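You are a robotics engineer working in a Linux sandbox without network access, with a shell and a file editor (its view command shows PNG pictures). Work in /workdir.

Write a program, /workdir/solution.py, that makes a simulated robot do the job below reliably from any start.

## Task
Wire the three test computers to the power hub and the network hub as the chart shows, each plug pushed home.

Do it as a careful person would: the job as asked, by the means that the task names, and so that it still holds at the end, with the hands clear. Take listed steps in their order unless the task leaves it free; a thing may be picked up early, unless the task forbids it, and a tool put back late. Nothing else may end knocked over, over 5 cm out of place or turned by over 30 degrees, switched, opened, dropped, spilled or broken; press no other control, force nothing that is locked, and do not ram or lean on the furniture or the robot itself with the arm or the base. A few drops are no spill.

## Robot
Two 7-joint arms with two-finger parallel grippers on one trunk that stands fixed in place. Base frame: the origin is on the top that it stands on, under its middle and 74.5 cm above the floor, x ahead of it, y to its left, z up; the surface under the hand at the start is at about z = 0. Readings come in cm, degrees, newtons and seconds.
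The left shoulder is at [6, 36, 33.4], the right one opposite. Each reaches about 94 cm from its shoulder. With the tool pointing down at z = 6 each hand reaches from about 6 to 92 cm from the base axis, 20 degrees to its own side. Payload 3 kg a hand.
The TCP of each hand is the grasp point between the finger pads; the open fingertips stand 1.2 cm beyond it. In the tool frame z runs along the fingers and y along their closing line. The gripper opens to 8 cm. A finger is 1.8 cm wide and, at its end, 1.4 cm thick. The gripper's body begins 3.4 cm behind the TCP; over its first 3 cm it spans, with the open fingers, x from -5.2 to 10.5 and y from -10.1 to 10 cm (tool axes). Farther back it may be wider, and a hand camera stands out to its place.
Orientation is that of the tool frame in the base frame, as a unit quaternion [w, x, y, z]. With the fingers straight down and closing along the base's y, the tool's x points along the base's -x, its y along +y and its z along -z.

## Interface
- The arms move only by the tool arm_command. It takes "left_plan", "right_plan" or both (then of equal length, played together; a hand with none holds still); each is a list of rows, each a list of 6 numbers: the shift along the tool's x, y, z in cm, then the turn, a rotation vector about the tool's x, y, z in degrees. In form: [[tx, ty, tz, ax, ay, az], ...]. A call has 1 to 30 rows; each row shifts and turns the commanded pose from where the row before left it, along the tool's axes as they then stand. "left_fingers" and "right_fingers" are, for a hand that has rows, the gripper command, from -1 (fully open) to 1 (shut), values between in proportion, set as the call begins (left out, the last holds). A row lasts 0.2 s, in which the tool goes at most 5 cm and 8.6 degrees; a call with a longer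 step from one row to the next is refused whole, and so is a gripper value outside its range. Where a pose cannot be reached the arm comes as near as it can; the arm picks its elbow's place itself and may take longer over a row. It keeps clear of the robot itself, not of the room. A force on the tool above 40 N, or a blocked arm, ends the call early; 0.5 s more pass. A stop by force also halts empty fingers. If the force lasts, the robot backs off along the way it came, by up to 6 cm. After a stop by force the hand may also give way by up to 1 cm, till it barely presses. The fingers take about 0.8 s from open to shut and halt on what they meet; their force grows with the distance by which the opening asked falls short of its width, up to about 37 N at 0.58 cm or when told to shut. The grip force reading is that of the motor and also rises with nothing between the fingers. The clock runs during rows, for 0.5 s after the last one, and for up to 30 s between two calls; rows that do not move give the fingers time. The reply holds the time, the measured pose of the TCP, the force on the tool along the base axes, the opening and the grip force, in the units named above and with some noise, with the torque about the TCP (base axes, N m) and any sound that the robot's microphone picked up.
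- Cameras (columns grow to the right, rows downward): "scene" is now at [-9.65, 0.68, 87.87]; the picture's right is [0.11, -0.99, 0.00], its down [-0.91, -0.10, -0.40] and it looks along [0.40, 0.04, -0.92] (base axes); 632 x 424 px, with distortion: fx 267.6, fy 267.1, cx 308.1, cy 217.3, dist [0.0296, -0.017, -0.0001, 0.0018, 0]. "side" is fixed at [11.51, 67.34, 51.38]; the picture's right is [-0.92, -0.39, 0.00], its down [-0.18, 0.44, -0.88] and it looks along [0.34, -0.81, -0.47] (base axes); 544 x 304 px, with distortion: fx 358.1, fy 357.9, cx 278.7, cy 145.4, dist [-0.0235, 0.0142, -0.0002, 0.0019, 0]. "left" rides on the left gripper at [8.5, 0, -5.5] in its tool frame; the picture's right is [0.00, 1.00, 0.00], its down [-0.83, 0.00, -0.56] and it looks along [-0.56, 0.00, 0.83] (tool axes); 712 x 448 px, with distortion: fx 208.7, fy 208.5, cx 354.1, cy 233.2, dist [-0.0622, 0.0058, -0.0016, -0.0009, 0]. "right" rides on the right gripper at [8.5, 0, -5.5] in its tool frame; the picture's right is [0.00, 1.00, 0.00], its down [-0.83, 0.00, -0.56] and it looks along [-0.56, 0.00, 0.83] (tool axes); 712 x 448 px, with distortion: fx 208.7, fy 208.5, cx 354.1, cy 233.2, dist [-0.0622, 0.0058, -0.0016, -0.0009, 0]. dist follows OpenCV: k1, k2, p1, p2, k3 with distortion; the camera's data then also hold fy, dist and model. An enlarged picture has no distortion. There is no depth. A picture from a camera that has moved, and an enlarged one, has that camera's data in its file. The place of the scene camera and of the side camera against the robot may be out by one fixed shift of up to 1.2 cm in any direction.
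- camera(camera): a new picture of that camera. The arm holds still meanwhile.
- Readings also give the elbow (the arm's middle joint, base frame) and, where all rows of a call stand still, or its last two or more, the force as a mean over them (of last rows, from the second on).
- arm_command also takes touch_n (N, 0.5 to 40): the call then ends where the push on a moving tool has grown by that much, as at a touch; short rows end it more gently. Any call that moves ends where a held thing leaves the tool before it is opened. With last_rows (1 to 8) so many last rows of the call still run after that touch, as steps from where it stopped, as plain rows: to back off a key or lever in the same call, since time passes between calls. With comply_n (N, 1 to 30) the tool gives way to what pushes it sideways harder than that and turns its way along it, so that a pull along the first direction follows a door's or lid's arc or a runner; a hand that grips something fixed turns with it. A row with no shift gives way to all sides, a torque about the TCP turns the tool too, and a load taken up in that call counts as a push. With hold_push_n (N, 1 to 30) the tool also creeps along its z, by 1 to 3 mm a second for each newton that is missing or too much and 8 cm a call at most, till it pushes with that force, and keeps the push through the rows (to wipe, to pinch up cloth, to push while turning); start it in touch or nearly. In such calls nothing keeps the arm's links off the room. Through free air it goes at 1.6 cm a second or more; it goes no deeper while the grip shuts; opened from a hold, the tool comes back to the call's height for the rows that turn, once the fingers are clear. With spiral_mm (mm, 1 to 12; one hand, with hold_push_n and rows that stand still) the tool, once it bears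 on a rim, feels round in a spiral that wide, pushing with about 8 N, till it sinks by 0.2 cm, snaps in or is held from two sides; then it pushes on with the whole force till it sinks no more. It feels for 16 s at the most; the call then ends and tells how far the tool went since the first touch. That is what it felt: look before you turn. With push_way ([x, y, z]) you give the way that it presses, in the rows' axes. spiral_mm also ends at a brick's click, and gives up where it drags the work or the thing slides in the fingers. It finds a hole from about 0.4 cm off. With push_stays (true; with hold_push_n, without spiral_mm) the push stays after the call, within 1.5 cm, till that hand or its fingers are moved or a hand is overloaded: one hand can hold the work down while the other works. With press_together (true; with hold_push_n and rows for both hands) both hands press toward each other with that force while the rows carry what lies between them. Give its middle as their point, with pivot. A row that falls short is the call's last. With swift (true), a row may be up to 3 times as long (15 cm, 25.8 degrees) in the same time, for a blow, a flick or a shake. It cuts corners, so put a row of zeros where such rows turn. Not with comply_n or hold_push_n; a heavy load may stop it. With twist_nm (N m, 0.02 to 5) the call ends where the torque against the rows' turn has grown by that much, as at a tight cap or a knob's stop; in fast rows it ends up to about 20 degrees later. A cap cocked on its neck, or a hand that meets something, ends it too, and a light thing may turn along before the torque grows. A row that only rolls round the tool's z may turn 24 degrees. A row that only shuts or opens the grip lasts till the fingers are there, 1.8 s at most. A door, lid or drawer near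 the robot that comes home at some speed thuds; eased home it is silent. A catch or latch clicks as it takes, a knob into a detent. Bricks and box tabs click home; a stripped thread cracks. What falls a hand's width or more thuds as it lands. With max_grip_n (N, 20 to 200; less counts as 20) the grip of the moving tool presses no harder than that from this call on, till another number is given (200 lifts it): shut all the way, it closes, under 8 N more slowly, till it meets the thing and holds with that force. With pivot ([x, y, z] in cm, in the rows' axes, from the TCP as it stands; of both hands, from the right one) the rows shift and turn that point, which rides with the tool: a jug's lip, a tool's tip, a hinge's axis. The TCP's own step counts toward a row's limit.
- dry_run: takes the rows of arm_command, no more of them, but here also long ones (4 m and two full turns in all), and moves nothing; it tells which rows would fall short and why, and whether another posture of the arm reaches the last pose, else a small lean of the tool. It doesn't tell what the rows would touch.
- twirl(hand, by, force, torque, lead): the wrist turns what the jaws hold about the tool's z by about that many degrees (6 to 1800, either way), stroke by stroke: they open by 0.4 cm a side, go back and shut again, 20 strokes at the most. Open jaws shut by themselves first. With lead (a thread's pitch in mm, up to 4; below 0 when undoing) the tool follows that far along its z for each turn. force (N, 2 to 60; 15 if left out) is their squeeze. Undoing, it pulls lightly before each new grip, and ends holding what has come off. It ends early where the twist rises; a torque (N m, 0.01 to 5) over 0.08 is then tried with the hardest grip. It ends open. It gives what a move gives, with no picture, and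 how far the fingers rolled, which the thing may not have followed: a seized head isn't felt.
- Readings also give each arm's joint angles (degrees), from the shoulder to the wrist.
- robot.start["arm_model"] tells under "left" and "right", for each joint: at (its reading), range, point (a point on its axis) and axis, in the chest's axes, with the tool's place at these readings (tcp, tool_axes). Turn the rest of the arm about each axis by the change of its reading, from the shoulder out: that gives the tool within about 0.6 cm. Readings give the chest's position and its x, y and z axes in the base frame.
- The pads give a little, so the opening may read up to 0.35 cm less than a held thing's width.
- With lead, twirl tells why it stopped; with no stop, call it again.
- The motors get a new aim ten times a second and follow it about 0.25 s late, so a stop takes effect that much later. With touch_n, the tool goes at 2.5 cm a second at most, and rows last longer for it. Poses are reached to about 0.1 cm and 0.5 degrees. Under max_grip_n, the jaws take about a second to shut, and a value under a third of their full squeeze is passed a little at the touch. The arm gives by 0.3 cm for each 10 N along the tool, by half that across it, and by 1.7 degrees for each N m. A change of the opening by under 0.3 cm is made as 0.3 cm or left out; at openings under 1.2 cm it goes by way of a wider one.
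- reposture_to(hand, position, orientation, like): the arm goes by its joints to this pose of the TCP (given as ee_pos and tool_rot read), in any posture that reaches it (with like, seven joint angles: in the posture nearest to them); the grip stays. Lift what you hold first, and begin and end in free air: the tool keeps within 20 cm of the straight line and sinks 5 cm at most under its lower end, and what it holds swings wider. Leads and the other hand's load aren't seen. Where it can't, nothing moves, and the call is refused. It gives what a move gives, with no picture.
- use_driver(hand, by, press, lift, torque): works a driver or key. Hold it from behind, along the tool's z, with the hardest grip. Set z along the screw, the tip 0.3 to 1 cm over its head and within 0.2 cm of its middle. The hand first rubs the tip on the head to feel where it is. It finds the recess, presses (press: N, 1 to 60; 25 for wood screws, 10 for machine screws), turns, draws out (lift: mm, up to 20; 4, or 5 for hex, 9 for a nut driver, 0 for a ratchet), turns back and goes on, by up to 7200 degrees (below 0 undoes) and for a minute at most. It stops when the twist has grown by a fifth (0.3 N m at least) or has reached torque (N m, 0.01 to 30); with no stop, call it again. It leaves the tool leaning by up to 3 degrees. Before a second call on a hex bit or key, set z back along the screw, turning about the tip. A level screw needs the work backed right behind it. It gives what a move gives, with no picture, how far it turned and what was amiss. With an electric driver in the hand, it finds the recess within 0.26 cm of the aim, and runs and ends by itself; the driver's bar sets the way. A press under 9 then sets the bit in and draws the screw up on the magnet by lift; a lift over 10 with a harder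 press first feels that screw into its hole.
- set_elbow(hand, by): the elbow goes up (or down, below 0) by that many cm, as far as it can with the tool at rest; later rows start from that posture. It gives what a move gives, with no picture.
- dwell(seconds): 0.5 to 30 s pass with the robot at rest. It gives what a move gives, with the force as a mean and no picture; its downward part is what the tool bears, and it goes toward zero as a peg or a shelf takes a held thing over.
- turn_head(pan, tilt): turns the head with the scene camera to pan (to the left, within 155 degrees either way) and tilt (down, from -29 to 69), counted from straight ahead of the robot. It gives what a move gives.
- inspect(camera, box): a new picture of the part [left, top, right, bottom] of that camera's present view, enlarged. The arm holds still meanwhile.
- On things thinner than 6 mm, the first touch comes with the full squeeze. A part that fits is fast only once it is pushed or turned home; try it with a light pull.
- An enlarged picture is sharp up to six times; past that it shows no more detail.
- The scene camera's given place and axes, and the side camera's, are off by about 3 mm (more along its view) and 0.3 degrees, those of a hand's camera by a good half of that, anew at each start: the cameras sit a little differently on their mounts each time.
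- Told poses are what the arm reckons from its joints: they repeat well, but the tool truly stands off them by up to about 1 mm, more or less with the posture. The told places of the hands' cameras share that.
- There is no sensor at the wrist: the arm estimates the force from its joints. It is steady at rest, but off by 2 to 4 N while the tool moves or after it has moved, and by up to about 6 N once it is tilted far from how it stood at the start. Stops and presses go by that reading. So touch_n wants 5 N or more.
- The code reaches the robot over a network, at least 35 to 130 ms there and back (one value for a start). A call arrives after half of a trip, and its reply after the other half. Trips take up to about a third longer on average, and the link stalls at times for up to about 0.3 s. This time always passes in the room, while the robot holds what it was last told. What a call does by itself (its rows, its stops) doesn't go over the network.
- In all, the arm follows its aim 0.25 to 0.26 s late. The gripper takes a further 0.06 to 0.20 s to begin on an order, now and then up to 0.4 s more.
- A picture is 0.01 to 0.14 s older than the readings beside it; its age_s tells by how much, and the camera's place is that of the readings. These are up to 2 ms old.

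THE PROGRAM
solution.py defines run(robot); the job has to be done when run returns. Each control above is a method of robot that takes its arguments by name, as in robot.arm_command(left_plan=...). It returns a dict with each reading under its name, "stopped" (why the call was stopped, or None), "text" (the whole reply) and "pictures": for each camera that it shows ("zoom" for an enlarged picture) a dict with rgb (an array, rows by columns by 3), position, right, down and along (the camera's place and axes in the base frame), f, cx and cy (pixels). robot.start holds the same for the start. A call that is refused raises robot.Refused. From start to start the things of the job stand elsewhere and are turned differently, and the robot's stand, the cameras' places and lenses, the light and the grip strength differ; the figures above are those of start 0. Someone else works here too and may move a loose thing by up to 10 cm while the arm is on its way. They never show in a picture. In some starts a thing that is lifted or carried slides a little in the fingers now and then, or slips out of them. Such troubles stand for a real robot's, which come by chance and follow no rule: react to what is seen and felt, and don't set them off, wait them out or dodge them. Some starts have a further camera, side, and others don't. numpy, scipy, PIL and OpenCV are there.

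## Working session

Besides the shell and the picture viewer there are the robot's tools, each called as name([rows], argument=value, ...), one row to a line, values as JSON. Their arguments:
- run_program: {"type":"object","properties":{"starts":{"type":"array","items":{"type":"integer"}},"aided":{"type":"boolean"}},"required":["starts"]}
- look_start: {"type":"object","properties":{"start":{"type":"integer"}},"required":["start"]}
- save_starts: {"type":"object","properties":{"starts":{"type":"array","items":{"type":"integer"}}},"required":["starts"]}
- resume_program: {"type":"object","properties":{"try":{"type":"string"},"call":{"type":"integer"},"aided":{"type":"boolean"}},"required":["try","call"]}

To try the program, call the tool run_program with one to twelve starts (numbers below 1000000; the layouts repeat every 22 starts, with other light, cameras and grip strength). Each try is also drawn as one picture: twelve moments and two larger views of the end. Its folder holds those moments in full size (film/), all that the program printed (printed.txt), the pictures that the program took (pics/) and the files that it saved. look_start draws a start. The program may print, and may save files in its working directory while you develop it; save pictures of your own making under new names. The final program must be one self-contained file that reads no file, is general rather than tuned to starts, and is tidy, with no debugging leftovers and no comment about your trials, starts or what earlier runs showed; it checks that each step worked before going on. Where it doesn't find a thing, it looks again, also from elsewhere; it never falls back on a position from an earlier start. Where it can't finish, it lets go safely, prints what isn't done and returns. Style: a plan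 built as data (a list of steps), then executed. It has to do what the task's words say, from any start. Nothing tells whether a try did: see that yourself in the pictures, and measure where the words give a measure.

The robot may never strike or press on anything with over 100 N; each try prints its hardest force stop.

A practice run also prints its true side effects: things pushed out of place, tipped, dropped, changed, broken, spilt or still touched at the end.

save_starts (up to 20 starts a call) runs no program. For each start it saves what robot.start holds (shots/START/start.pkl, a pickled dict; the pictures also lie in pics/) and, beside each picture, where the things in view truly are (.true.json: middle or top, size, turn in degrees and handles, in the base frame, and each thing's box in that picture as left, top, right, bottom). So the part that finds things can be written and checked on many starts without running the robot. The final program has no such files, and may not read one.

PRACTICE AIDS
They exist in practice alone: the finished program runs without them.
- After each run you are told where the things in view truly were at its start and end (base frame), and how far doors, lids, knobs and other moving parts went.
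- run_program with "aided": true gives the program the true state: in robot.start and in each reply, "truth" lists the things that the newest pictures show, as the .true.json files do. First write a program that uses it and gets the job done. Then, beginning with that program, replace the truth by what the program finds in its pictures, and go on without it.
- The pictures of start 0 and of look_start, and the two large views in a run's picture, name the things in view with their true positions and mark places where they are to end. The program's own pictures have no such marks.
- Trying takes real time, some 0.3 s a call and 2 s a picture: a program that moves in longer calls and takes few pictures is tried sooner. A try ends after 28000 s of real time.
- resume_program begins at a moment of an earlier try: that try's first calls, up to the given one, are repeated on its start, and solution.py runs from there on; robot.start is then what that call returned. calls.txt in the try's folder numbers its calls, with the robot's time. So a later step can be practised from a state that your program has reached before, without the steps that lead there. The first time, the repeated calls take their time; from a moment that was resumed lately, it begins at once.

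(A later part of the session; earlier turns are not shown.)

```bash
cd /workdir; sed -n 255,312p dev/parts/80_job.py; cat dev/parts/50_grasp.py
```

```text
        middle = at_height(plug.xy - 1.5 * heading(plug.yaw)[:2], 0.0)
        self.hand.move(pose, rest=1)
        bench = Bench([self.hand.look(middle, 2.4)], self.rig, middle, (12.0, 14.0), 0.05)
        return bench, refine_plug(bench, plug)

    # -------------------------------------------------------------- making room

    def drag(self, plugs, choose):
        """Moves a lead along the bench by the best grasp that choose(room, plug) finds; tells whether it set about it."""
        options = []
        for hand, (rank, plug) in itertools.product(self.hands_in_turn(), enumerate(plugs if self.drags_left else ())):
            trouble = 1.0 * (hand is not self.hand) + 0.7 * rank
            grasp = all(trouble < total for total, *_ in options) and choose(self.room_for(hand), plug)
            if grasp:
                options.append((trouble + grasp.cost, hand, plug, grasp))
        if options:
            _, hand, plug, grasp = min(options, key=lambda option: option[0])
            self.use(hand)
            self.drags_left -= 1
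            if self.pick_up(plug, grasp):
                hand.move(grasp.leave, stride=0.5, touch_n=6.5)
                self.release()
        return bool(options)

    def draw_back(self, bench, lead):
        """Draws back a free lead if a plug of it lies too near the rig."""
        shift, near = way_back(bench, lead), [plug for plug in lead if depth_of(self.rig, plug.xy) <= NEAREST]
        return shift is not None and self.drag(sorted(near, key=lambda plug: depth_of(self.rig, plug.xy)),
                                               lambda room, plug: choose_draw(bench, room, plug, shift, self.failures))

    def fetch(self, bench, ends):
        """Pulls a plug that can't be made out into the open."""
        return self.drag([end.plug for end in ends if not end.plug.score],
                         lambda room, plug: choose_fetch(bench, room, plug, self.failures))

    def unhook(self, bench, end):
        """Swings a plug out from under the hung wires if it would hook one of them."""
        side = np.sign(end.socket.y - across_of(self.rig, end.plug.xy))
        return end.hooked and self.drag([end.plug], lambda room, plug: choose_swing(bench, room, plug, side, self.failures))

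    def make_room(self, bench, ends, misses):
        """Moves a lead whose loose ends can't be taken well where they lie; tells whether it set about it."""
        return (ends and self.unhook(bench, ends[0]) or len(ends) == 2 and self.draw_back(bench, [end.plug for end in ends])
                or misses > 0 and self.fetch(bench, ends))

    # -------------------------------------------------------------- one wire

    def loose_ends(self, wire, leads, near):
        """The plugs that could go in next, each with its socket."""
        empty = [socket for socket in wire.sockets if socket not in self.seated]
        if len(empty) == 1:
            return [loose_end(self.rig, self.loops, wire, a, empty[0]) for a, b in leads if b.socket in wire.sockets]
        free = sorted((lead for lead in leads if not lead[1].socket),
                      key=lambda lead: 0 if near is None else np.linalg.norm(middle_of(lead) - near))
        return match_ends(self.rig, self.loops, wire, free[0]) if free else []

    def choose_end(self, bench, ends):
        """Picks the end and the hand that suit best and looks closely; returns the end, its plug and the grasp."""


# ------------------------------------------------------------------ where the hand fits

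FINGER, TRAVEL_Z, SWEEP_LIFT, LOOK_GAP = 1.45, 7.4, 1.22, 1.6
HEAD_POST = np.array([-10.0, 0.0])
ROBOT_FEET = ((0.0, 0.0, 6.5), (4.0, 36.0, 12.0), (4.0, -36.0, 12.0))
NEAREST, ROOMY = 6.8, 9.0
HAND_UNDERSIDE = np.concatenate([block([-2.15, 0.0, 2.15], np.linspace(-10.3, 10.3, 21), [-3.4]),
                                 block([-2.15, 2.15], np.linspace(-10.3, 10.3, 11), [-5.5]),
                                 block([-5.4, -4.1, -2.9], [-1.9, 0.0, 1.9], [-4.4, -6.0]),
                                 block([7.5, 9.6], [-1.7, 0.0, 1.7], [-5.1]), block([11.0], [-1.7, 1.7], [-7.0])])
FINGER_OUTLINE = np.concatenate([block([-0.9, 0.9], [0.0, FINGER], [1.2, 0.3, -0.5, -1.0]),
                                 block([-1.05, 1.05], [2.7], [-2.1])])


class Room:
    """What a hand has to keep clear of, and where its arm can go next, or after it has passed through some poses."""

    def __init__(self, hand, seated, loops, via=()):
        self.rig, self.arm = hand.rig, hand.arm
        self.seats, self.loops = [socket.y for socket in seated], list(loops.values())
        self.joints, self.pose = hand.joints, hand.aim
        if via:
            self.joints, self.pose = self.arm.follow(self.joints, [self.pose, *via])[-1], via[-1]

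    def top(self, points):
        """The height to keep above: over the rig, its rail, the plugs in it, what stands beside the work, and the robot."""
        x, y, _ = np.moveaxis(in_rig(self.rig, points), -1, 0)
        top = np.where(np.abs(y) > 45, np.inf, np.where(np.abs(y) > 36, 3.6, 0.0))
        for foot_x, foot_y, radius in ROBOT_FEET:
            top[np.hypot(points[:, 0] - foot_x, points[:, 1] - foot_y) < radius] = np.inf
        top = np.maximum(top, 2.4 * ((x > -1.0) & (np.abs(y) < RIG_HALF + 3)))
        for seat in self.seats:
            top = np.maximum(top, 5.0 * (np.abs(y - seat) < np.interp(x, [-7.0, -6.0, -3.0], [0.0, 0.7, 1.1])))
        return np.maximum(top, (BOX_TOP + 0.25) * ((x > -0.35) & (np.abs(y) < RIG_HALF + 0.4)))

    def clears(self, pose, opening):
        axes, finger = pose.axes, FINGER_OUTLINE + [0, opening / 2, 0]
        points = pose.place + np.concatenate([HAND_UNDERSIDE, finger, finger * [1, -1, 1]]) @ axes.T
        return bool((points[:, 2] > self.top(points)).all() and points[:len(HAND_UNDERSIDE), 2].min() > 1.5
                    and abs(in_rig(self.rig, pose.place - FLANGE * axes[:, 2])[1]) < 39)

    def admits(self, pose, opening):
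        return self.arm.may_reach(pose) and self.clears(pose, opening)

    def passes(self, *poses):
        """Whether the arm can go through poses clear of its joints' stops, the head's post and the side wall."""
        course = self.arm.follow(self.joints, [self.pose, *poses])
        elbows = np.array([self.arm.frames(joints)[2][3] for joints in course[::2]])
        return (self.arm.within_range(course) and in_rig(self.rig, elbows)[:, 1].min() > -37.5
                and np.linalg.norm(elbows[:, :2] - HEAD_POST, axis=1).min() > 17)


class Clutter:
    """All that lies round some plugs of a lead and their cables: rigid is the other plugs, soft is the cables."""

    def __init__(self, bench, *plugs):
        self.bench, self.own, others = bench, bench.maps[plugs[0].colour], bench.others(plugs[0].colour)
        same = self.own
        for plug in plugs:
            forward = heading(plug.yaw)[:2]
            width = max(plug.width, SHAPES[plug.kind].width) + 0.45
            width += 0.9 * abs((plug.xy - bench.eye[:2]) @ heading(plug.yaw + 90)[:2]) / bench.eye[2]
            same = same * (1 - np.maximum(bench.stroke(plug.xy + np.outer([-1.1, 1.7], forward), width),
                                          bench.stroke(np.concatenate([[plug.xy], plug.cable[:40]]), 0.9)))
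            others = others * (1 - bench.stroke(plug.xy + np.outer([1.5, 2.1], forward), width))
        self.rigid = np.zeros_like(same)
        for other in bench.plugs:
            if other.score > 0.55 and other.width > 0.8 and all(np.linalg.norm(other.xy - plug.xy) > 0.9 for plug in plugs):
                self.rigid = np.maximum(self.rigid, self.outline(other))
        self.soft = (smoothstep(np.maximum(same, others), 0.35, 0.7) * (1 - self.rigid)).astype(np.float32)

    def outline(self, plug):
        shape = SHAPES[plug.kind]
        front, half = BODY / 2 + shape.tip, shape.width / 2
        corners = np.array([[front, half], [front, -half], [-1.3, -half], [-1.9, 0.0], [-1.3, half]])
        corners = np.round(self.bench.pixels(plug.xy + spun(corners, np.array(plug.yaw)))).astype(np.int32)
        return cv2.fillPoly(np.zeros(self.bench.seen.shape, np.float32), [corners], 1.0)

    def area(self, image, xy, yaw, xs, ys):
        """How many square cm of a map lie in a pair of strips, one on each side of a heading."""
        across = np.linspace(*ys, max(int((ys[1] - ys[0]) / 0.15), 2))
        grid = patch_of(np.linspace(*xs, int((xs[1] - xs[0]) / 0.2)), np.concatenate([across, -across]))
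        share = self.bench.at(image, np.asarray(xy)[..., None, :] + spun(grid, np.array(yaw))).mean(-1)
        return 2 * (xs[1] - xs[0]) * (ys[1] - ys[0]) * share

    def hindrance(self, xy, yaw, opening):
        """How much is in the way of fingers that come down either side of a point."""
        inner, outer = opening / 2, opening / 2 + FINGER
        strips = ((self.rigid, 25.0, (0.0, outer + 0.15)), (self.rigid, 1.0, (outer, outer + 0.6)),
                  (self.soft, 1.8, (0.0, inner)), (self.soft, 0.7, (inner, outer + 0.1)))
        return sum(weight * self.area(image, xy, yaw, (-1.15, 1.0), ys) for image, weight, ys in strips)


# ------------------------------------------------------------------ taking a plug

Hold = namedtuple("Hold", "behind xy yaw width most_skew most_lift")
Grasp = namedtuple("Grasp", "cost hold yaw pitch roll opening backward direct entry leave", defaults=[False, None, None])
BODY_GRIPS, PITCHES, ROLLS = (0.0, 0.7), (4, 12, 20, -4, -10, -16, -22, -30), (0, 5, 10)


def roll_lift(roll, opening):
    """How much higher rolled fingers take a plug, since the lower one has to stay off the bench."""
    return (opening / 2 + FINGER - 0.7) * abs(np.sin(np.radians(roll)))


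def finger_pose(xy, yaw, pitch, roll=0.0, opening=0.0):
    """The pose with the fingertips just off the bench and their pads either side of a point."""
    lean = np.radians(pitch)
    above = 1.2 * np.cos(lean) + 0.87 * abs(np.sin(lean)) - 0.43 + roll_lift(roll, opening)
    axis = at_height(xy, 0.55 + 0.7 * abs(np.sin(np.radians(roll))))
    return Pose(axis + turn(yaw, 0.0, roll) @ [-0.15 - 0.95 * np.tan(lean), 0.0, above], yaw, pitch, roll)


def grasp_pose(grasp):
    return finger_pose(grasp.hold.xy, grasp.yaw, grasp.pitch, grasp.roll, grasp.opening)


def planned_grip(kind, pitch, behind, lift=0.0):
    """A grip is where a plug's middle is ahead of the TCP and above it, and the hand's pitch against the plug."""
    ahead, _, above = [behind, 0.0, SHAPES[kind].height / 2 - lift] - finger_pose(np.zeros(2), 0.0, pitch).place
    return np.array([ahead, above, pitch])


def pushing_pose(rig, socket, grip, depth, tilt=0.0):
    """The pose that puts the tip of a held plug so deep into a socket."""
    to_tip = [grip[0] + BODY / 2 + SHAPES[socket.kind].tip, 0.0, grip[1]]
    return Pose(on_rig(rig, [depth, socket.y, 0.0]) - turn(rig[3], tilt) @ to_tip, rig[3], grip[2] + tilt)


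def retreat(rig, pose):
    """The way up from the work to where the hand may turn and travel freely."""
    return pose.at(TRAVEL_Z + 2), Pose(at_height(pose.place + 2 * heading(rig[3]), 20.0), pose.yaw, -10.0)


def holds_on(plug, kind):
    """The places at which the fingers can take a plug: its body, its relief and the cable behind it."""
    forward, width = heading(plug.yaw)[:2], max(plug.width, SHAPES[kind].width)
    most_skew, most_lift = {"patch": (30.0, 0.45), "flat": (24.0, 0.33), "round": (24.0, 0.2)}[kind]
    holds = [Hold(behind, plug.xy - behind * forward, plug.yaw, width, most_skew, most_lift) for behind in BODY_GRIPS]
    holds.append(Hold(TAIL + 0.2, plug.xy - (TAIL + 0.2) * forward, plug.yaw, 0.7, 30.0, 0.17))
    return holds + [Hold(TAIL + 0.5 * k, plug.cable[k], yaw_of(plug.cable[k - 2] - plug.cable[k + 2]), CABLE, 36.0, 0.0)
                    for k in (2, 4, 6, 9, 12, *range(14, 35, 2)) if k < len(plug.cable) - 2]


def choose_entry(clutter, room, xy, pose, opening):
    """Where shut fingers come down beside the cables that cross a point, to sweep them aside; None if none do."""
    if clutter.area(clutter.soft, xy, pose.yaw, (-1.4, 1.2), (0.0, opening / 2 + 0.6)) < 0.04:
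        return None
    offsets = patch_of(*[np.arange(-4.5, 4.6, 0.3)] * 2)
    shifts = spun(offsets, np.array(pose.yaw))
    costs = (4 * clutter.area(clutter.soft, xy + shifts, pose.yaw, (-1.25, 1.1), (0.0, FINGER + 0.15))
             + 0.15 * np.linalg.norm(offsets, axis=1) + 0.15 * np.maximum(-offsets[:, 0], 0))
    entries = (pose.moved([*shift, SWEEP_LIFT]) for shift in shifts[np.argsort(costs)])
    return next((entry for entry in entries if room.admits(entry, 0.0)), None)


def choose_leave(clutter, room, plug, pose, entry, opening):
    """The low pose to which a plug is drawn back, out from under cables, before it is lifted.

    None if it lies open, or if the fingers would pull along a cable that crosses behind them.
    """
    leave = pose.moved(0.5 * UP - 3.0 * heading(plug.yaw))
    way = (leave.place - (entry or pose).place)[:2]
    covered = clutter.area(clutter.soft, plug.xy, plug.yaw, (-1.4, 3.0), (0.0, 1.6)) > 0.04
    barred = clutter.area(clutter.soft, leave.place[:2], yaw_of(way), (0.3 - np.linalg.norm(way), 0.9), (0.0, 1.0)) > 0.25
    return leave if covered and not barred and room.admits(leave, opening) else None


def ways_to_take(clutter, room, holds, failures):
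    """All grasps on some holds, each with the trouble that it promises in itself."""
    for hold in holds:
        thin = hold.behind > TAIL
        trouble = 2.5 * sum(np.linalg.norm(hold.xy - failure) < 0.9 for failure in failures)
        if thin:
            trouble += 8 * (1 - clutter.bench.at(clutter.own, hold.xy + patch_of(*[[-0.1, 0, 0.1]] * 2)).max())
            trouble += 6 * sum(smoothstep(abs(within([loop], [hold.xy])), 2.2, 1.0) for loop in room.loops)
        for skew, half_turns in itertools.product(np.linspace(-1, 1, 7) * hold.most_skew, (-2, -1, 0, 1, 2)):
            yaw, backward = hold.yaw + skew + 180 * half_turns, half_turns % 2 == 1
            pitches = [pitch for pitch in PITCHES if room.arm.may_reach(finger_pose(hold.xy, yaw, pitch))]
            for narrow, play in enumerate((1.6, 0.9) if thin else (0.85, 0.55)) if pitches else ():
                opening = hold.width / np.cos(np.radians(skew)) + 1.8 * abs(np.tan(np.radians(skew))) + play
                cost = (trouble + (skew / 24) ** 2 + 0.6 * narrow + 1.5 * backward
                        + (1 + 2 * thin) * clutter.hindrance(hold.xy, yaw, opening))
                for pitch, roll in itertools.product(pitches, ROLLS):
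                    if roll_lift(roll, opening) <= hold.most_lift:
                        yield Grasp(float(cost + 3 * roll_lift(roll, opening)), hold, yaw, pitch,
                                    -roll * np.sign(wrap(yaw - room.rig[3])), opening, backward)


def first_workable(clutter, room, grasps, leave_from, onward):
    """The cheapest grasp that hand and arm can carry out, with how it is entered and left.

    leave_from(pose, entry, opening) gives the low pose to go to first, if any; onward(grasp) lists the later poses.
    """
    barred = set()
    for grasp in sorted(grasps, key=lambda grasp: grasp.cost):
        pose, sort = grasp_pose(grasp), (grasp.hold.behind // 3, grasp.yaw // 15, grasp.pitch, grasp.direct)
        if sort not in barred and room.clears(pose, grasp.opening):
            entry = choose_entry(clutter, room, grasp.hold.xy, pose, grasp.opening)
            leave = leave_from(pose, entry, grasp.opening)
            path = [pose.at(TRAVEL_Z + 1), entry or pose, pose, leave or pose, (leave or pose).at(TRAVEL_Z), *onward(grasp)]
            if room.clears(leave or pose, grasp.opening) and room.passes(*path, *retreat(room.rig, path[-1])):
                return grasp._replace(entry=entry, leave=leave)
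            barred.add(sort)
    return None


def choose_grasp(bench, room, plug, socket, failures, droop):
    """The best way to take a plug: by its body, ready for its socket, or else anywhere that lets it be moved.

    droop is how far its nose is expected to point down.
    """
    clutter, shape, grasps = Clutter(bench, plug), SHAPES[socket.kind], []
    grips = {(behind, pitch): planned_grip(socket.kind, pitch + droop, behind)
             for behind, pitch in itertools.product(BODY_GRIPS, PITCHES)}
    ready = {key for key, grip in grips.items() if room.admits(pushing_pose(room.rig, socket, grip, shape.tip), shape.width)}
    for grasp in ways_to_take(clutter, room, [hold for hold in holds_on(plug, socket.kind) if hold.behind < 11], failures):
        behind = grasp.hold.behind
        direct = (behind, grasp.pitch) in ready and not grasp.backward
        cost = grasp.cost + 0.02 * abs(grasp.pitch + droop - 4) + (0.6 * behind if direct else 3.5 + 0.25 * behind)
        grasps.append(grasp._replace(cost=cost, direct=direct))

    def onward(grasp):
        if not grasp.direct:
            return []
        before, home = (pushing_pose(room.rig, socket, grips[grasp.hold.behind, grasp.pitch], depth)
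                        for depth in (-LOOK_GAP, 1.5))
        return [before.at(TRAVEL_Z), before, home]

    return first_workable(clutter, room, grasps, functools.partial(choose_leave, clutter, room, plug), onward)


def choose_drag(bench, room, plug, costs, motion, failures):
    """The best way to take the cable behind a plug and move it along the bench.

    costs(hold) tells how ill a hold suits, and motion(pose) where the hand is to go from a pose.
    """
    clutter = Clutter(bench, plug)
    holds = [hold for hold in holds_on(plug, plug.kind) if hold.behind > TAIL + 1 and costs(hold) < 4]
    grasps = [grasp._replace(cost=grasp.cost + 0.02 * abs(grasp.pitch - 4) + costs(grasp.hold))
              for grasp in ways_to_take(clutter, room, holds, failures)]
    return first_workable(clutter, room, [grasp for grasp in grasps if grasp.cost < 6],
                          lambda pose, *_: motion(pose).moved(0.5 * UP), lambda _: [])


def choose_draw(bench, room, plug, shift, failures):
    """How to take a lead, best at its fold, and draw it along."""
    return choose_drag(bench, room, plug, lambda hold: min(0.5 * abs(hold.behind - TAIL - CABLE_LENGTH / 2), 1.5),
                       lambda pose: pose.moved(shift), failures)


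def way_back(bench, lead):
    """The shift that takes a lead well clear of the rig, or None where it lies far enough or would only run into others."""
    depth = min(depth_of(bench.rig, plug.xy) for plug in lead)
    if depth > NEAREST:
        return None
    clutter, inward, options = Clutter(bench, *lead), 0.6 * across_of(bench.rig, middle_of(lead)), []
    for angle in np.arange(-45.0, 46.0, 7.5):
        shift = (depth - ROOMY) / np.cos(np.radians(angle)) * heading(bench.rig[3] + angle)
        met = sum(clutter.area(3 * clutter.rigid + clutter.soft, plug.xy + np.outer([0.3, 0.65, 1.0], shift[:2]),
                               plug.yaw, (-2.3, 2.5), (0.0, 1.8)).max() for plug in lead)
        options.append((met + 0.012 * abs(angle - inward), shift))
    cost, shift = min(options, key=lambda option: option[0])
    return shift if cost < 1.2 or depth < 3.0 else None


def choose_fetch(bench, room, plug, failures):
    """How to take the cable of a plug that can't be made out and pull it into the open, without straining its other end."""
    shift = 7.0 * unit(unit(at_height(plug.cable[16] - plug.xy, 0.0)) - heading(bench.rig[3]))

    def costs(hold):
        strain = np.linalg.norm(hold.xy + shift[:2] - plug.partner.tail) + hold.behind - CABLE_LENGTH + 2
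        return 0.2 * abs(hold.behind - 8) + 2 * max(strain, 0.0)

    return choose_drag(bench, room, plug, costs, lambda pose: pose.moved(shift), failures)


def choose_swing(bench, room, plug, side, failures):
    """How to take a lead behind the hung wires and get one plug out from under them: back, and to a side."""
    clutter, fold, options = Clutter(bench, plug), plug.cable[32], []
    front = np.array([plug.xy, plug.xy + BODY * heading(plug.yaw)[:2], *plug.cable[:13:3]])

    def swung(points, angle, back):
        return fold + spun(points - fold + back * unit(plug.cable[14] - plug.xy), np.array(angle))

    def motion(pose):
        place = swung(pose.place[None, :2], *best)[0]
        return pose._replace(place=at_height(place, pose.place[2]), yaw=pose.yaw + best[0])

    for angle, back in itertools.product(np.arange(-60.0, 61.0, 6.0), (0.0, 2.0, 4.0, 6.0, 8.0)):
        moved, yaw = swung(front, angle, back), plug.yaw + angle
        options.append((0.03 * abs(angle) - 0.01 * side * angle + 0.15 * back
                        + np.interp(within(room.loops, moved), [-3.0, -1.8, 8.0], [0.0, 0.5, 12.0])
                        + 0.5 * max(9 - depth_of(bench.rig, moved[0]), 0.0) + 0.02 * max(abs(wrap(yaw - bench.rig[3])) - 65, 0)
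                        + clutter.area(2 * clutter.rigid + 0.5 * clutter.soft, moved[0], yaw, (-2.5, 3.0), (0.0, 3.0)),
                        angle, back))
    best = min(options)[1:]
    if not any(best):
        return None
    return choose_drag(bench, room, plug, lambda hold: 0.15 * hold.behind + max(within(room.loops, [hold.xy]) + 2.5, 0.0),
                       motion, failures)


def choose_rest(bench, room, plug, grasp, side, pitches, failures):
    """The pose at which to let go so that a plug lies free, turned toward the rig, on that side of its other end.

    The stiff cable should be drawn out on the way, since it rises in an arch when it is pushed together. The hand
    should stay within the loops of the hung cables that lie over it, or it drags them along.
    """
    rig, clutter, held, behind = bench.rig, Clutter(bench, plug), room.pose, grasp.hold.behind
    facing = held.yaw + 180 * grasp.backward
    over = [loop for loop in room.loops if within([loop], [held.place[:2]]) > -1.5]
    spots = patch_of(np.arange(-20.0, -6.9, 1.0), np.arange(-30.0, 29.1, 1.0))
    xy = rig[:2] + spots @ turn(rig[3])[:2, :2].T
    gap, options = side * (spots[:, 1] - across_of(rig, plug.partner.xy)), []
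    for outward in (0.0, 20.0, 40.0, side * wrap(facing - rig[3])):
        yaw = rig[3] + side * outward
        holds = xy - behind * heading(yaw)[:2]
        span, shift = np.linalg.norm(holds - plug.partner.tail, axis=1), holds - held.place[:2]
        pushed = (10 * (heading(yaw) - heading(facing))[:2] - shift) @ heading(facing)[:2]
        costs = (2.5 * clutter.area(clutter.rigid, xy, yaw, (-2.5, 3.5), (0.0, 3.6))
                 + 0.6 * clutter.area(clutter.soft, xy, yaw, (-2.0, 3.0), (0.0, 2.8))
                 + clutter.area(clutter.rigid + 0.3 * clutter.soft, xy, yaw, (-2.0 - max(behind, 3), -2.0), (0.0, 2.2))
                 + 0.15 * np.linalg.norm(shift, axis=1) + 0.35 * np.maximum(pushed, 0)
                 + np.interp(spots[:, 0], [-20, -10, -7], [1.2, 0.0, 2.0])
                 + 0.02 * np.abs(outward - np.clip(2.5 * (gap - 4), 0, 35)) + 0.03 * max(abs(outward) - 45, 0)
                 + 0.5 * np.maximum(4 - gap, 0) + 0.1 * np.maximum(16 - span, 0) + 2 * np.maximum(span + behind - 26, 0)
                 + sum(3.0 * (np.linalg.norm(xy - place, axis=1) < 2.5) for place in failures)
                 + sum(np.array([max(1 - within([loop], [hold]), 0.0) for hold in holds]) for loop in over))
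        options += [(cost + 0.5 * rank, hold, held.yaw + wrap(yaw - facing), pitch)
                    for cost, hold in zip(costs, holds) for rank, pitch in enumerate(pitches)]
    rests = (finger_pose(*option[1:]) for option in sorted(options, key=lambda option: option[0]))
    rests = itertools.islice((rest for rest in rests if room.admits(rest, 2.5)), 150)
    return next((rest for rest in rests if room.passes(rest.at(4.0), rest, *retreat(rig, rest))), None)
```

```bash
cd /workdir; cat dev/parts/40_leads.py
```

```text
# ------------------------------------------------------------------ the leads on the bench

Shape = namedtuple("Shape", "width height tip widest")
SHAPES = {"flat": Shape(1.55, 0.9, 0.9, 1.64), "round": Shape(1.08, 1.08, 0.92, 1.38), "patch": Shape(1.4, 1.2, 1.3, 1.48)}
BODY, RELIEF, CABLE, CABLE_LENGTH = 2.6, 1.0, 0.39, 32.0
TAIL, FLAT_FROM, TRACED = BODY / 2 + RELIEF, 1.25, 22.0


def grown(image, pixels):
    size = 2 * int(round(pixels)) + 1
    return cv2.dilate(image, cv2.getStructuringElement(cv2.MORPH_ELLIPSE, (size, size)))


def lead_maps(shade, step):
    """How much of each pixel is a lead of each colour, from its colour as a share of the bare bench's.

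    A shadow keeps the bench's tint, while black plastic lacks its blue.
    """
    red, green, blue = np.moveaxis(shade, -1, 0)
    warmth = (red - blue) / np.clip(shade.mean(-1), 0.6, 1.0)
    warm = smoothstep(warmth, 0.55, 1.2) * smoothstep(blue, 1.2, 1.0)
    golden = smoothstep((green - blue) / np.maximum(red - blue, 0.1), 0.3, 0.5)
    dark = smoothstep(3 * (red - blue) + 1 - blue, 0.45, 0.85) * smoothstep(blue, 0.95, 0.8)
    return {"red": warm * (1 - golden), "yellow": warm * golden, "blue": smoothstep(-warmth, 0.2, 0.5),
            "black": dark * (1 - grown(warm, 0.2 / step))}


class Bench:
    """The bench from above, from pictures taken at one place.

    maps tells where each colour of lead lies; likely is half filled in where a lead may be hidden.
    """

    HEIGHT = 0.5

    def __init__(self, views, rig, middle, half, step=0.1):
        self.eye, self.rig, self.step = views[0].eye, rig, step
        self.axes = turn(rig[3])
        self.corner = at_height(middle, self.HEIGHT) + self.axes @ [half[0], half[1], 0.0]
        shape = tuple(int(2 * side / step) for side in half)
        self.rgb, self.seen = np.zeros((*shape, 3), np.float32), np.zeros(shape, bool)
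        corners = on_rig(rig, block([-0.8, 12.0], [-RIG_HALF - 0.4, RIG_HALF + 0.4], np.array([0.0, BOX_TOP]) - SOCKET_Z))
        outline = cv2.convexHull(np.int32(self.pixels(np.array([self.apparent(corner) for corner in corners]))))
        open_bench = cv2.fillConvexPoly(np.ones(shape, np.uint8), outline, 0) > 0
        for view in views:
            rgb, seen = flatten(view, self.corner, -self.axes[:, 0], -self.axes[:, 1], shape, step)
            seen &= open_bench
            fresh = seen & ~self.seen
            self.rgb[fresh] = (rgb / self.bare_colour(rgb, seen))[fresh]
            self.seen |= seen
        self.rgb[~self.seen] = 1.0
        self.maps = lead_maps(cv2.GaussianBlur(self.rgb, (0, 0), 0.06 / step), step)
        self.likely = {colour: np.maximum(share, 0.5 * np.maximum(grown(self.others(colour), 0.2 / step), ~self.seen))
                       for colour, share in self.maps.items()}

    def plugs(self):
        return [plug for colour in self.maps for plug in find_plugs(self, colour, 10)]

    def others(self, colour):
        return np.clip(sum(share for name, share in self.maps.items() if name != colour), 0, 1)

    def bare_colour(self, rgb, seen):
        """The colour that the bare bench would have at each pixel."""
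        tint = np.log(rgb[..., 2] + 4) - np.log(rgb[..., 0] + 4)
        bare = seen & (np.abs(tint - np.median(tint[seen])) < 0.12)
        colour = np.median(rgb[bare], 0)
        for width, darkest in ((5.0, 0.5), (2.0, 0.8)):
            weight = (bare & (rgb[..., 1] > darkest * colour[..., 1])).astype(np.float32)
            sums = np.dstack([rgb * weight[..., None] + 1e-3 * colour, weight + 1e-3]).astype(np.float32)
            for _ in range(2):
                sums = cv2.blur(sums, (int(2.4 * width / self.step),) * 2)
            colour = sums[..., :3] / sums[..., 3:]
        return colour

    def places(self, rows, columns):
        return self.corner - self.step * (rows[..., None] * self.axes[:, 0] + columns[..., None] * self.axes[:, 1])

    def pixels(self, xy):
        return ((self.corner[:2] - xy) @ self.axes[:2, :2] / self.step)[..., ::-1]

    def at(self, image, xy):
        return sample(image, self.pixels(xy))

    def stroke(self, line, width):
        """A map that is 1 along a line and 0 elsewhere."""
        corners = np.round(self.pixels(line)).astype(np.int32)
        return cv2.polylines(np.zeros(self.seen.shape, np.float32), [corners], False, 1.0, round(width / self.step))

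    def apparent(self, point):
        """Where on the map a point above the bench shows."""
        return (self.eye + (point - self.eye) * (self.eye[2] - self.HEIGHT) / (self.eye[2] - point[2]))[:2]


class Plug:
    """A plug as it lies: the middle of its body, its heading, and its cable from the relief on.

    One with no score is not seen itself, but taken to lie where its cable ends.
    """

    def __init__(self, colour, xy, yaw, score=1.0, width=0.0, socket=None):
        self.colour, self.xy, self.yaw, self.score, self.width, self.socket = colour, xy, yaw, score, width, socket
        self.kind = socket.kind if socket else "patch" if colour != "black" else "flat" if width > FLAT_FROM else "round"
        self.cable = np.zeros((0, 2))
        self.partner = None

    @property
    def tail(self):
        return self.xy - TAIL * heading(self.yaw)[:2]

    @property
    def half(self):
        """Points every half cm from the plug's middle to that of its lead."""
        return np.concatenate([np.linspace(self.xy, self.tail, 5, endpoint=False), self.cable[:len(self.cable) // 2 + 1][:33]])


def patch_of(xs, ys):
    return np.array([(x, y) for x in xs for y in ys], float)


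def spun(points, yaws):
    """Points given along and across a heading, turned to each of several headings."""
    cos, sin = np.cos(np.radians(yaws))[..., None], np.sin(np.radians(yaws))[..., None]
    return np.stack([cos * points[:, 0] - sin * points[:, 1], sin * points[:, 0] + cos * points[:, 1]], -1)


def plug_match(bench, colour, xy, yaws):
    """How well a plug fits at each place and heading: a body and a cable, with bare bench round them."""
    own, likely = bench.maps[colour], bench.likely[colour]
    round_it = np.maximum(own, np.float32(0.4) * ~bench.seen)
    body = patch_of(np.linspace(-1.15, 1.15, 7), np.linspace(-0.4, 0.4, 3))
    zones = [(likely, body, 1.0), (own, body, 0.3),
             (likely, patch_of(np.linspace(-3.3, -1.5, 6), [0.0]), 0.45),
             (own, patch_of([-1.75, -2.1, -2.5], [-0.75, -0.55, 0.55, 0.75]), -0.45),
             (own, patch_of(np.linspace(-1.0, 1.0, 4), [-1.25, -0.95, 0.95, 1.25]), -0.35),
             (round_it, patch_of([2.7, 3.1, 3.5], np.linspace(-0.6, 0.6, 5)), -0.6),
             (own, patch_of([1.6, 2.0], [-0.5, 0.5]), -0.1)]
    return sum(weight * bench.at(image, xy[:, None, None] + spun(zone, yaws)).mean(-1)
               for image, zone, weight in zones) - 0.75


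def plug_width(bench, colour, xy, yaw):
    """The width of a plug's body, less what its sides add in a slanting view."""
    grid = patch_of(np.linspace(-0.9, 0.9, 7), np.arange(-1.3, 1.31, 0.05))
    filled = np.percentile(bench.at(bench.likely[colour], xy + spun(grid, np.array(yaw))).reshape(7, -1), 30, axis=0)
    runs, _ = ndimage.label(filled > 0.55)
    slant = abs((xy - bench.eye[:2]) @ heading(yaw + 90)[:2]) / bench.eye[2]
    return 0.05 * (runs == max(runs[len(runs) // 2], 1)).sum() - 0.55 * slant


def find_plugs(bench, colour, most):
    """Likely plugs of a colour, best first."""
    thick = cv2.blur(bench.maps[colour], (int(0.8 / bench.step),) * 2)
    stride = int(round(0.2 / bench.step))
    rows, columns = np.nonzero(thick[::stride, ::stride] > 0.68)
    if not len(rows):
        return []
    keep = np.argsort(-thick[rows * stride, columns * stride], kind="stable")[:6000]
    xy, yaws = bench.places(rows[keep] * stride, columns[keep] * stride)[:, :2], np.arange(-180.0, 180.0, 7.5)
    match = plug_match(bench, colour, xy, yaws)
    plugs = []
    while len(plugs) < most and match.max() > 0.3:
        spot, way = np.unravel_index(np.argmax(match), match.shape)
        near, turns = xy[spot] + patch_of(*[np.linspace(-0.3, 0.3, 9)] * 2), yaws[way] + np.linspace(-9, 9, 9)
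        fine = plug_match(bench, colour, near, turns)
        weight = np.exp((fine - fine.max()) / 0.015)
        place, yaw = weight.sum(1) @ near / weight.sum(), float(wrap(weight.sum(0) @ turns / weight.sum()))
        plugs.append(Plug(colour, place, yaw, float(fine.max()), plug_width(bench, colour, place, yaw)))
        along, across = ((xy - place) @ turn(yaw)[:2, :2]).T
        match[(np.abs(along) < 2.2) & (np.abs(across) < 0.8)] = -1
    return plugs


def follow_cable(bench, ridge, plug, length, goals=()):
    """Follows the cable from a plug, keeping many smooth courses alive.

    Returns the likeliest course, and for each of the goals that one arrives at, (cost, course).
    """
    stride, bends = 0.5, np.arange(-24.0, 24.1, 3.0)
    starts = patch_of(np.linspace(-0.2, 0.2, 5), np.arange(-12.0, 12.1, 3.0))
    courses = (plug.tail + starts[:, :1] * heading(plug.yaw + 90)[:2])[:, None]
    way, bend, cost = plug.yaw + 180 + starts[:, 1], np.zeros(len(starts)), 0.002 * starts[:, 1] ** 2
    arrivals = {}
    for step in range(1, int(length / stride) + 1):
        ways = way[:, None] + bends
        ends = courses[:, -1:] + spun(np.array([[stride, 0.0]]), ways)[..., 0, :]
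        costs = (cost[:, None] + 1 - bench.at(ridge, ends)
                 + 0.1 * (bends / 15) ** 2 + 0.06 * ((bends - bend[:, None]) / 6) ** 2).ravel()
        ways, ends = ways.ravel(), ends.reshape(-1, 2)
        order = np.argsort(costs)
        cells = (np.column_stack([ends / 0.12, wrap(ways) / 5]).round() @ [1e7, 1e3, 1.0])[order]
        order = order[np.sort(np.unique(cells, return_index=True)[1])]
        blocks = (ends[order] // 1.5) @ [1e3, 1.0]
        grouped = np.argsort(blocks, kind="stable")
        rank = np.arange(len(order)) - np.searchsorted(blocks[grouped], blocks[grouped])
        order = order[np.sort(grouped[rank < 50])][:600]
        courses = np.concatenate([courses[order // len(bends)], ends[order, None]], 1)
        way, bend, cost = ways[order], bends[order % len(bends)], costs[order]
        for goal in goals if step * stride > CABLE_LENGTH - 7 else ():
            total = (cost / step * CABLE_LENGTH / stride + ((step * stride - CABLE_LENGTH) / 1.5) ** 2
                     + ((courses[:, -1] - goal.tail) ** 2).sum(1) / 0.5 ** 2 + (wrap(way - goal.yaw) / 20) ** 2)
            if total.min() < arrivals.get(goal, (np.inf,))[0]:
                arrivals[goal] = (float(total.min()), courses[np.argmin(total)])
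    return courses[0], arrivals


def ridge_of(bench, colour):
    """A map that is 1 along the middle of the cables of a colour; the black ones show thinner."""
    lying = 1.15 * bench.likely[colour] + 0.5 * (colour == "black") * bench.maps[colour]
    return np.clip(cv2.GaussianBlur(lying, (0, 0), 0.12 / bench.step), 0, 1)


def seated_plug(bench, socket, colour):
    """The plug in a socket, as it shows on a map."""
    tail = bench.apparent(on_rig(bench.rig, [-BODY - RELIEF, socket.y, 0.0]))
    return Plug(colour, tail + TAIL * heading(bench.rig[3])[:2], bench.rig[3], socket=socket)


def closed_loop(rig, wire, course):
    """The outline that a wire along a course encloses together with the rig."""
    first, last = on_rig(rig, [[5.0, socket.y, 0.0] for socket in wire.sockets])[:, :2]
    return np.array([first, *course, last])


def likely_loop(rig, wire):
    """Roughly where a wire will hang once both its plugs are in."""
    a, b = (socket.y for socket in wire.sockets)
    across = np.cos(np.linspace(0, np.pi, 60))
    depth = BODY + RELIEF + np.sqrt((0.45 * CABLE_LENGTH) ** 2 - ((a - b) / 2) ** 2) * (1 - across ** 2) ** 0.85
    local = np.stack([-depth, (a + b) / 2 + (a - b) / 2 * across, 0 * depth], 1)
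    return closed_loop(rig, wire, on_rig(rig, local)[:, :2])


def traced_loop(bench, wire):
    """Where a wire with both plugs in hangs; it sags from the height of its sockets to the bench."""
    ridge, (a, b) = ridge_of(bench, wire.colour), (seated_plug(bench, socket, wire.colour) for socket in wire.sockets)
    cost, course = follow_cable(bench, ridge, a, CABLE_LENGTH + 4, [b])[1][b]
    back_cost, back_course = follow_cable(bench, ridge, b, CABLE_LENGTH + 4, [a])[1][a]
    if min(cost, back_cost) > 2 * TRACED:
        return likely_loop(bench.rig, wire)
    course, eye = course if cost < back_cost else back_course[::-1], bench.eye
    above = (SOCKET_Z - bench.HEIGHT) * np.cos(np.linspace(0, np.pi, len(course))) ** 2
    return closed_loop(bench.rig, wire, course + (eye[:2] - course) * (above / (eye[2] - bench.HEIGHT))[:, None])


def within(loops, points):
    """How far the innermost of some points lies within one of some loops; negative if all lie outside."""
    return max((cv2.pointPolygonTest(np.float32(loop), (float(x), float(y)), True) for loop in loops for x, y in points),
               default=-np.inf)


def pair_worth(a, b, cost):
    """How strongly two plugs belong to one lead: by their looks, the cable between them and its folded shape."""
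    worth = sum(20 * (min(plug.score, 0.9) - 0.45) - 12 * max(0.8 - plug.width, 0) * (not plug.socket)
                for plug in (a, b)) - 0.5 * cost
    apart = np.linalg.norm(a.xy - b.xy) * (not b.socket)
    if a.colour == "black":
        unlike = (a.width - FLAT_FROM) * (-1 if b.kind == "flat" else 1) + 0.2 if b.socket else abs(a.width - b.width)
        worth -= 5 * smoothstep(unlike, 0.25, 0.0) + 0.4 * np.clip(apart - 5.5, 0, 5)
    return worth - max(apart - 22, 0)


def find_leads(bench, colour, count, anchors, taken):
    """Up to count leads of a colour that have a loose end, each as a pair of plugs.

    anchors are the sockets that hold one end of such a lead, taken are all sockets that hold a plug.
    """
    seated = [seated_plug(bench, socket, colour) for socket in taken]
    plugs = [plug for plug in find_plugs(bench, colour, 2 * count + 4)
             if plug.score > 0.45 and depth_of(bench.rig, plug.xy) < 30
             and all(np.linalg.norm(plug.xy - other.xy) > 1.5 for other in seated)]
    plugs += [plug for plug in seated if plug.socket in anchors]
    ridge, links = ridge_of(bench, colour), {}
    for plug in plugs:
        plug.cable, arrivals = follow_cable(bench, ridge, plug, CABLE_LENGTH + 3, [p for p in plugs if p is not plug])
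        for other, (cost, course) in arrivals.items():
            if cost < links.get((plug, other), (TRACED,))[0]:
                links[plug, other], links[other, plug] = (cost, course), (cost, course[::-1])
    pairs = {(a, b): pair_worth(a, b, links.get((a, b), (TRACED,))[0]) for a, b in itertools.combinations(plugs, 2)
             if not a.socket and ((a, b) in links or count == 1 or not b.socket)}
    pairs = {pair: worth for pair, worth in pairs.items() if worth > 0}
    choices = [leads for size in range(count + 1) for leads in itertools.combinations(pairs, size)
               if len({plug for pair in leads for plug in pair}) == 2 * size
               and sum(not b.socket for _, b in leads) <= count - len(anchors)]
    leads = list(max(choices, key=lambda leads: sum(pairs[pair] for pair in leads)))
    for a, b in leads:
        if (a, b) in links:
            a.cable, b.cable = links[a, b][1], links[b, a][1]
    for plug in sorted(plugs, key=lambda plug: -plug.score - bool(plug.socket)):
        wanted = plug.socket or plug.score > 0.7 and sum(not b.socket for _, b in leads) < count - len(anchors)
        if wanted and all(plug not in lead for lead in leads) and bench.at(ridge, plug.cable[:50]).mean() > 0.7:
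            leads.append((unseen_partner(plug), plug))
    for a, b in leads:
        a.partner, b.partner = b, a
    return leads


def unseen_partner(plug):
    """The plug that must lie at the far end of another one's cable."""
    cable = plug.cable[int(2 * CABLE_LENGTH) - 2::-1]
    yaw = yaw_of(cable[0] - cable[3])
    partner = Plug(plug.colour, cable[0] + TAIL * heading(yaw)[:2], yaw, 0.0, 2 * FLAT_FROM - plug.width)
    partner.cable = cable
    return partner


def middle_of(lead):
    return (lead[0].xy + lead[1].xy) / 2


def point_on(line, index):
    return np.stack([np.interp(index, np.arange(len(line)), part) for part in line.T], -1)


def unevenness(bench, line, index, half):
    """How much the shade changes along the middle of a cable, within some cm of a point on it."""
    along, line = np.linspace(-1, 1, 31), ndimage.gaussian_filter1d(line, 0.8, axis=0, mode="nearest")
    points, ahead, behind = (point_on(line, index + 2 * half * along + step) for step in (0, 1, -1))
    bows = block(np.linspace(-0.18, 0.18, 13), np.linspace(-0.12, 0.12, 7), np.linspace(-0.08, 0.08, 5))
    offsets = bows @ [along ** 0, along, along ** 2 - 1 / 3] + np.array([-0.05, 0.0, 0.05])[:, None, None]
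    shades = np.log(bench.at(bench.rgb, points + offsets[..., None] * unit(ahead - behind)[:, ::-1] * [1, -1]) + 0.05)
    return signal.detrend(shades, axis=2).std(2).mean((0, 2)).min()


Crossing = namedtuple("Crossing", "plug behind under")


def crossings(bench, lead, other):
    """Where another lead crosses a lead: behind which plug, how far, and whether the lead passes under it.

    The upper cable is the one whose shade goes on unbroken.
    """
    found = []
    for plug, neighbour in itertools.product(lead, other):
        lines = plug.half, neighbour.half
        own, theirs = (line @ [1, 1j] for line in lines)
        steps, their_steps, gaps = np.diff(own)[:, None], np.diff(theirs), theirs[:-1] - own[:-1, None]
        sines = (steps.conj() * their_steps).imag + 1e-9
        shares = np.stack([(gaps.conj() * way).imag / sines for way in (their_steps, steps)])
        for at in np.argwhere(((shares >= 0) & (shares < 1)).all(0)):
            half = min(0.105 / abs(sines[tuple(at)]), 1.3)
            rough = [unevenness(bench, line, index, half) for line, index in zip(lines, at + shares[:, at[0], at[1]])]
            found.append(Crossing(plug, at[0] / 2, rough[0] > rough[1]))
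    return found


def refine_plug(bench, plug):
    """A plug found again on a closer map, or None if it no longer lies there."""
    near, turns = plug.xy + patch_of(*[np.linspace(-0.9, 0.9, 19)] * 2), plug.yaw + np.linspace(-20, 20, 17)
    match = plug_match(bench, plug.colour, near, turns)
    if match.max() < 0.35:
        return None
    weight = np.exp((match - match.max()) / 0.02)
    xy, yaw = weight.sum(1) @ near / weight.sum(), float(wrap(weight.sum(0) @ turns / weight.sum()))
    close = Plug(plug.colour, xy, yaw, float(match.max()), plug_width(bench, plug.colour, xy, yaw))
    ridge = ridge_of(bench, plug.colour) * (0.6 + 0.4 * bench.stroke(plug.cable + xy - plug.xy, 1.8))
    close.cable, close.partner = follow_cable(bench, ridge, close, 14.0)[0], plug.partner
    return close


def still_there(bench, plug, behind):
    """Whether a fresh map has the lead where the fingers are about to take it."""
    at = int(round(2 * (behind - TAIL)))
    body = plug.xy + np.outer(np.linspace(-3, 1, 9), heading(plug.yaw)[:2])
    line = plug.cable[max(at - 3, 0):at + 4] if at > 0 else body
    return bench.at(grown(bench.maps[plug.colour], 0.3 / bench.step), line).mean() > 0.6
```

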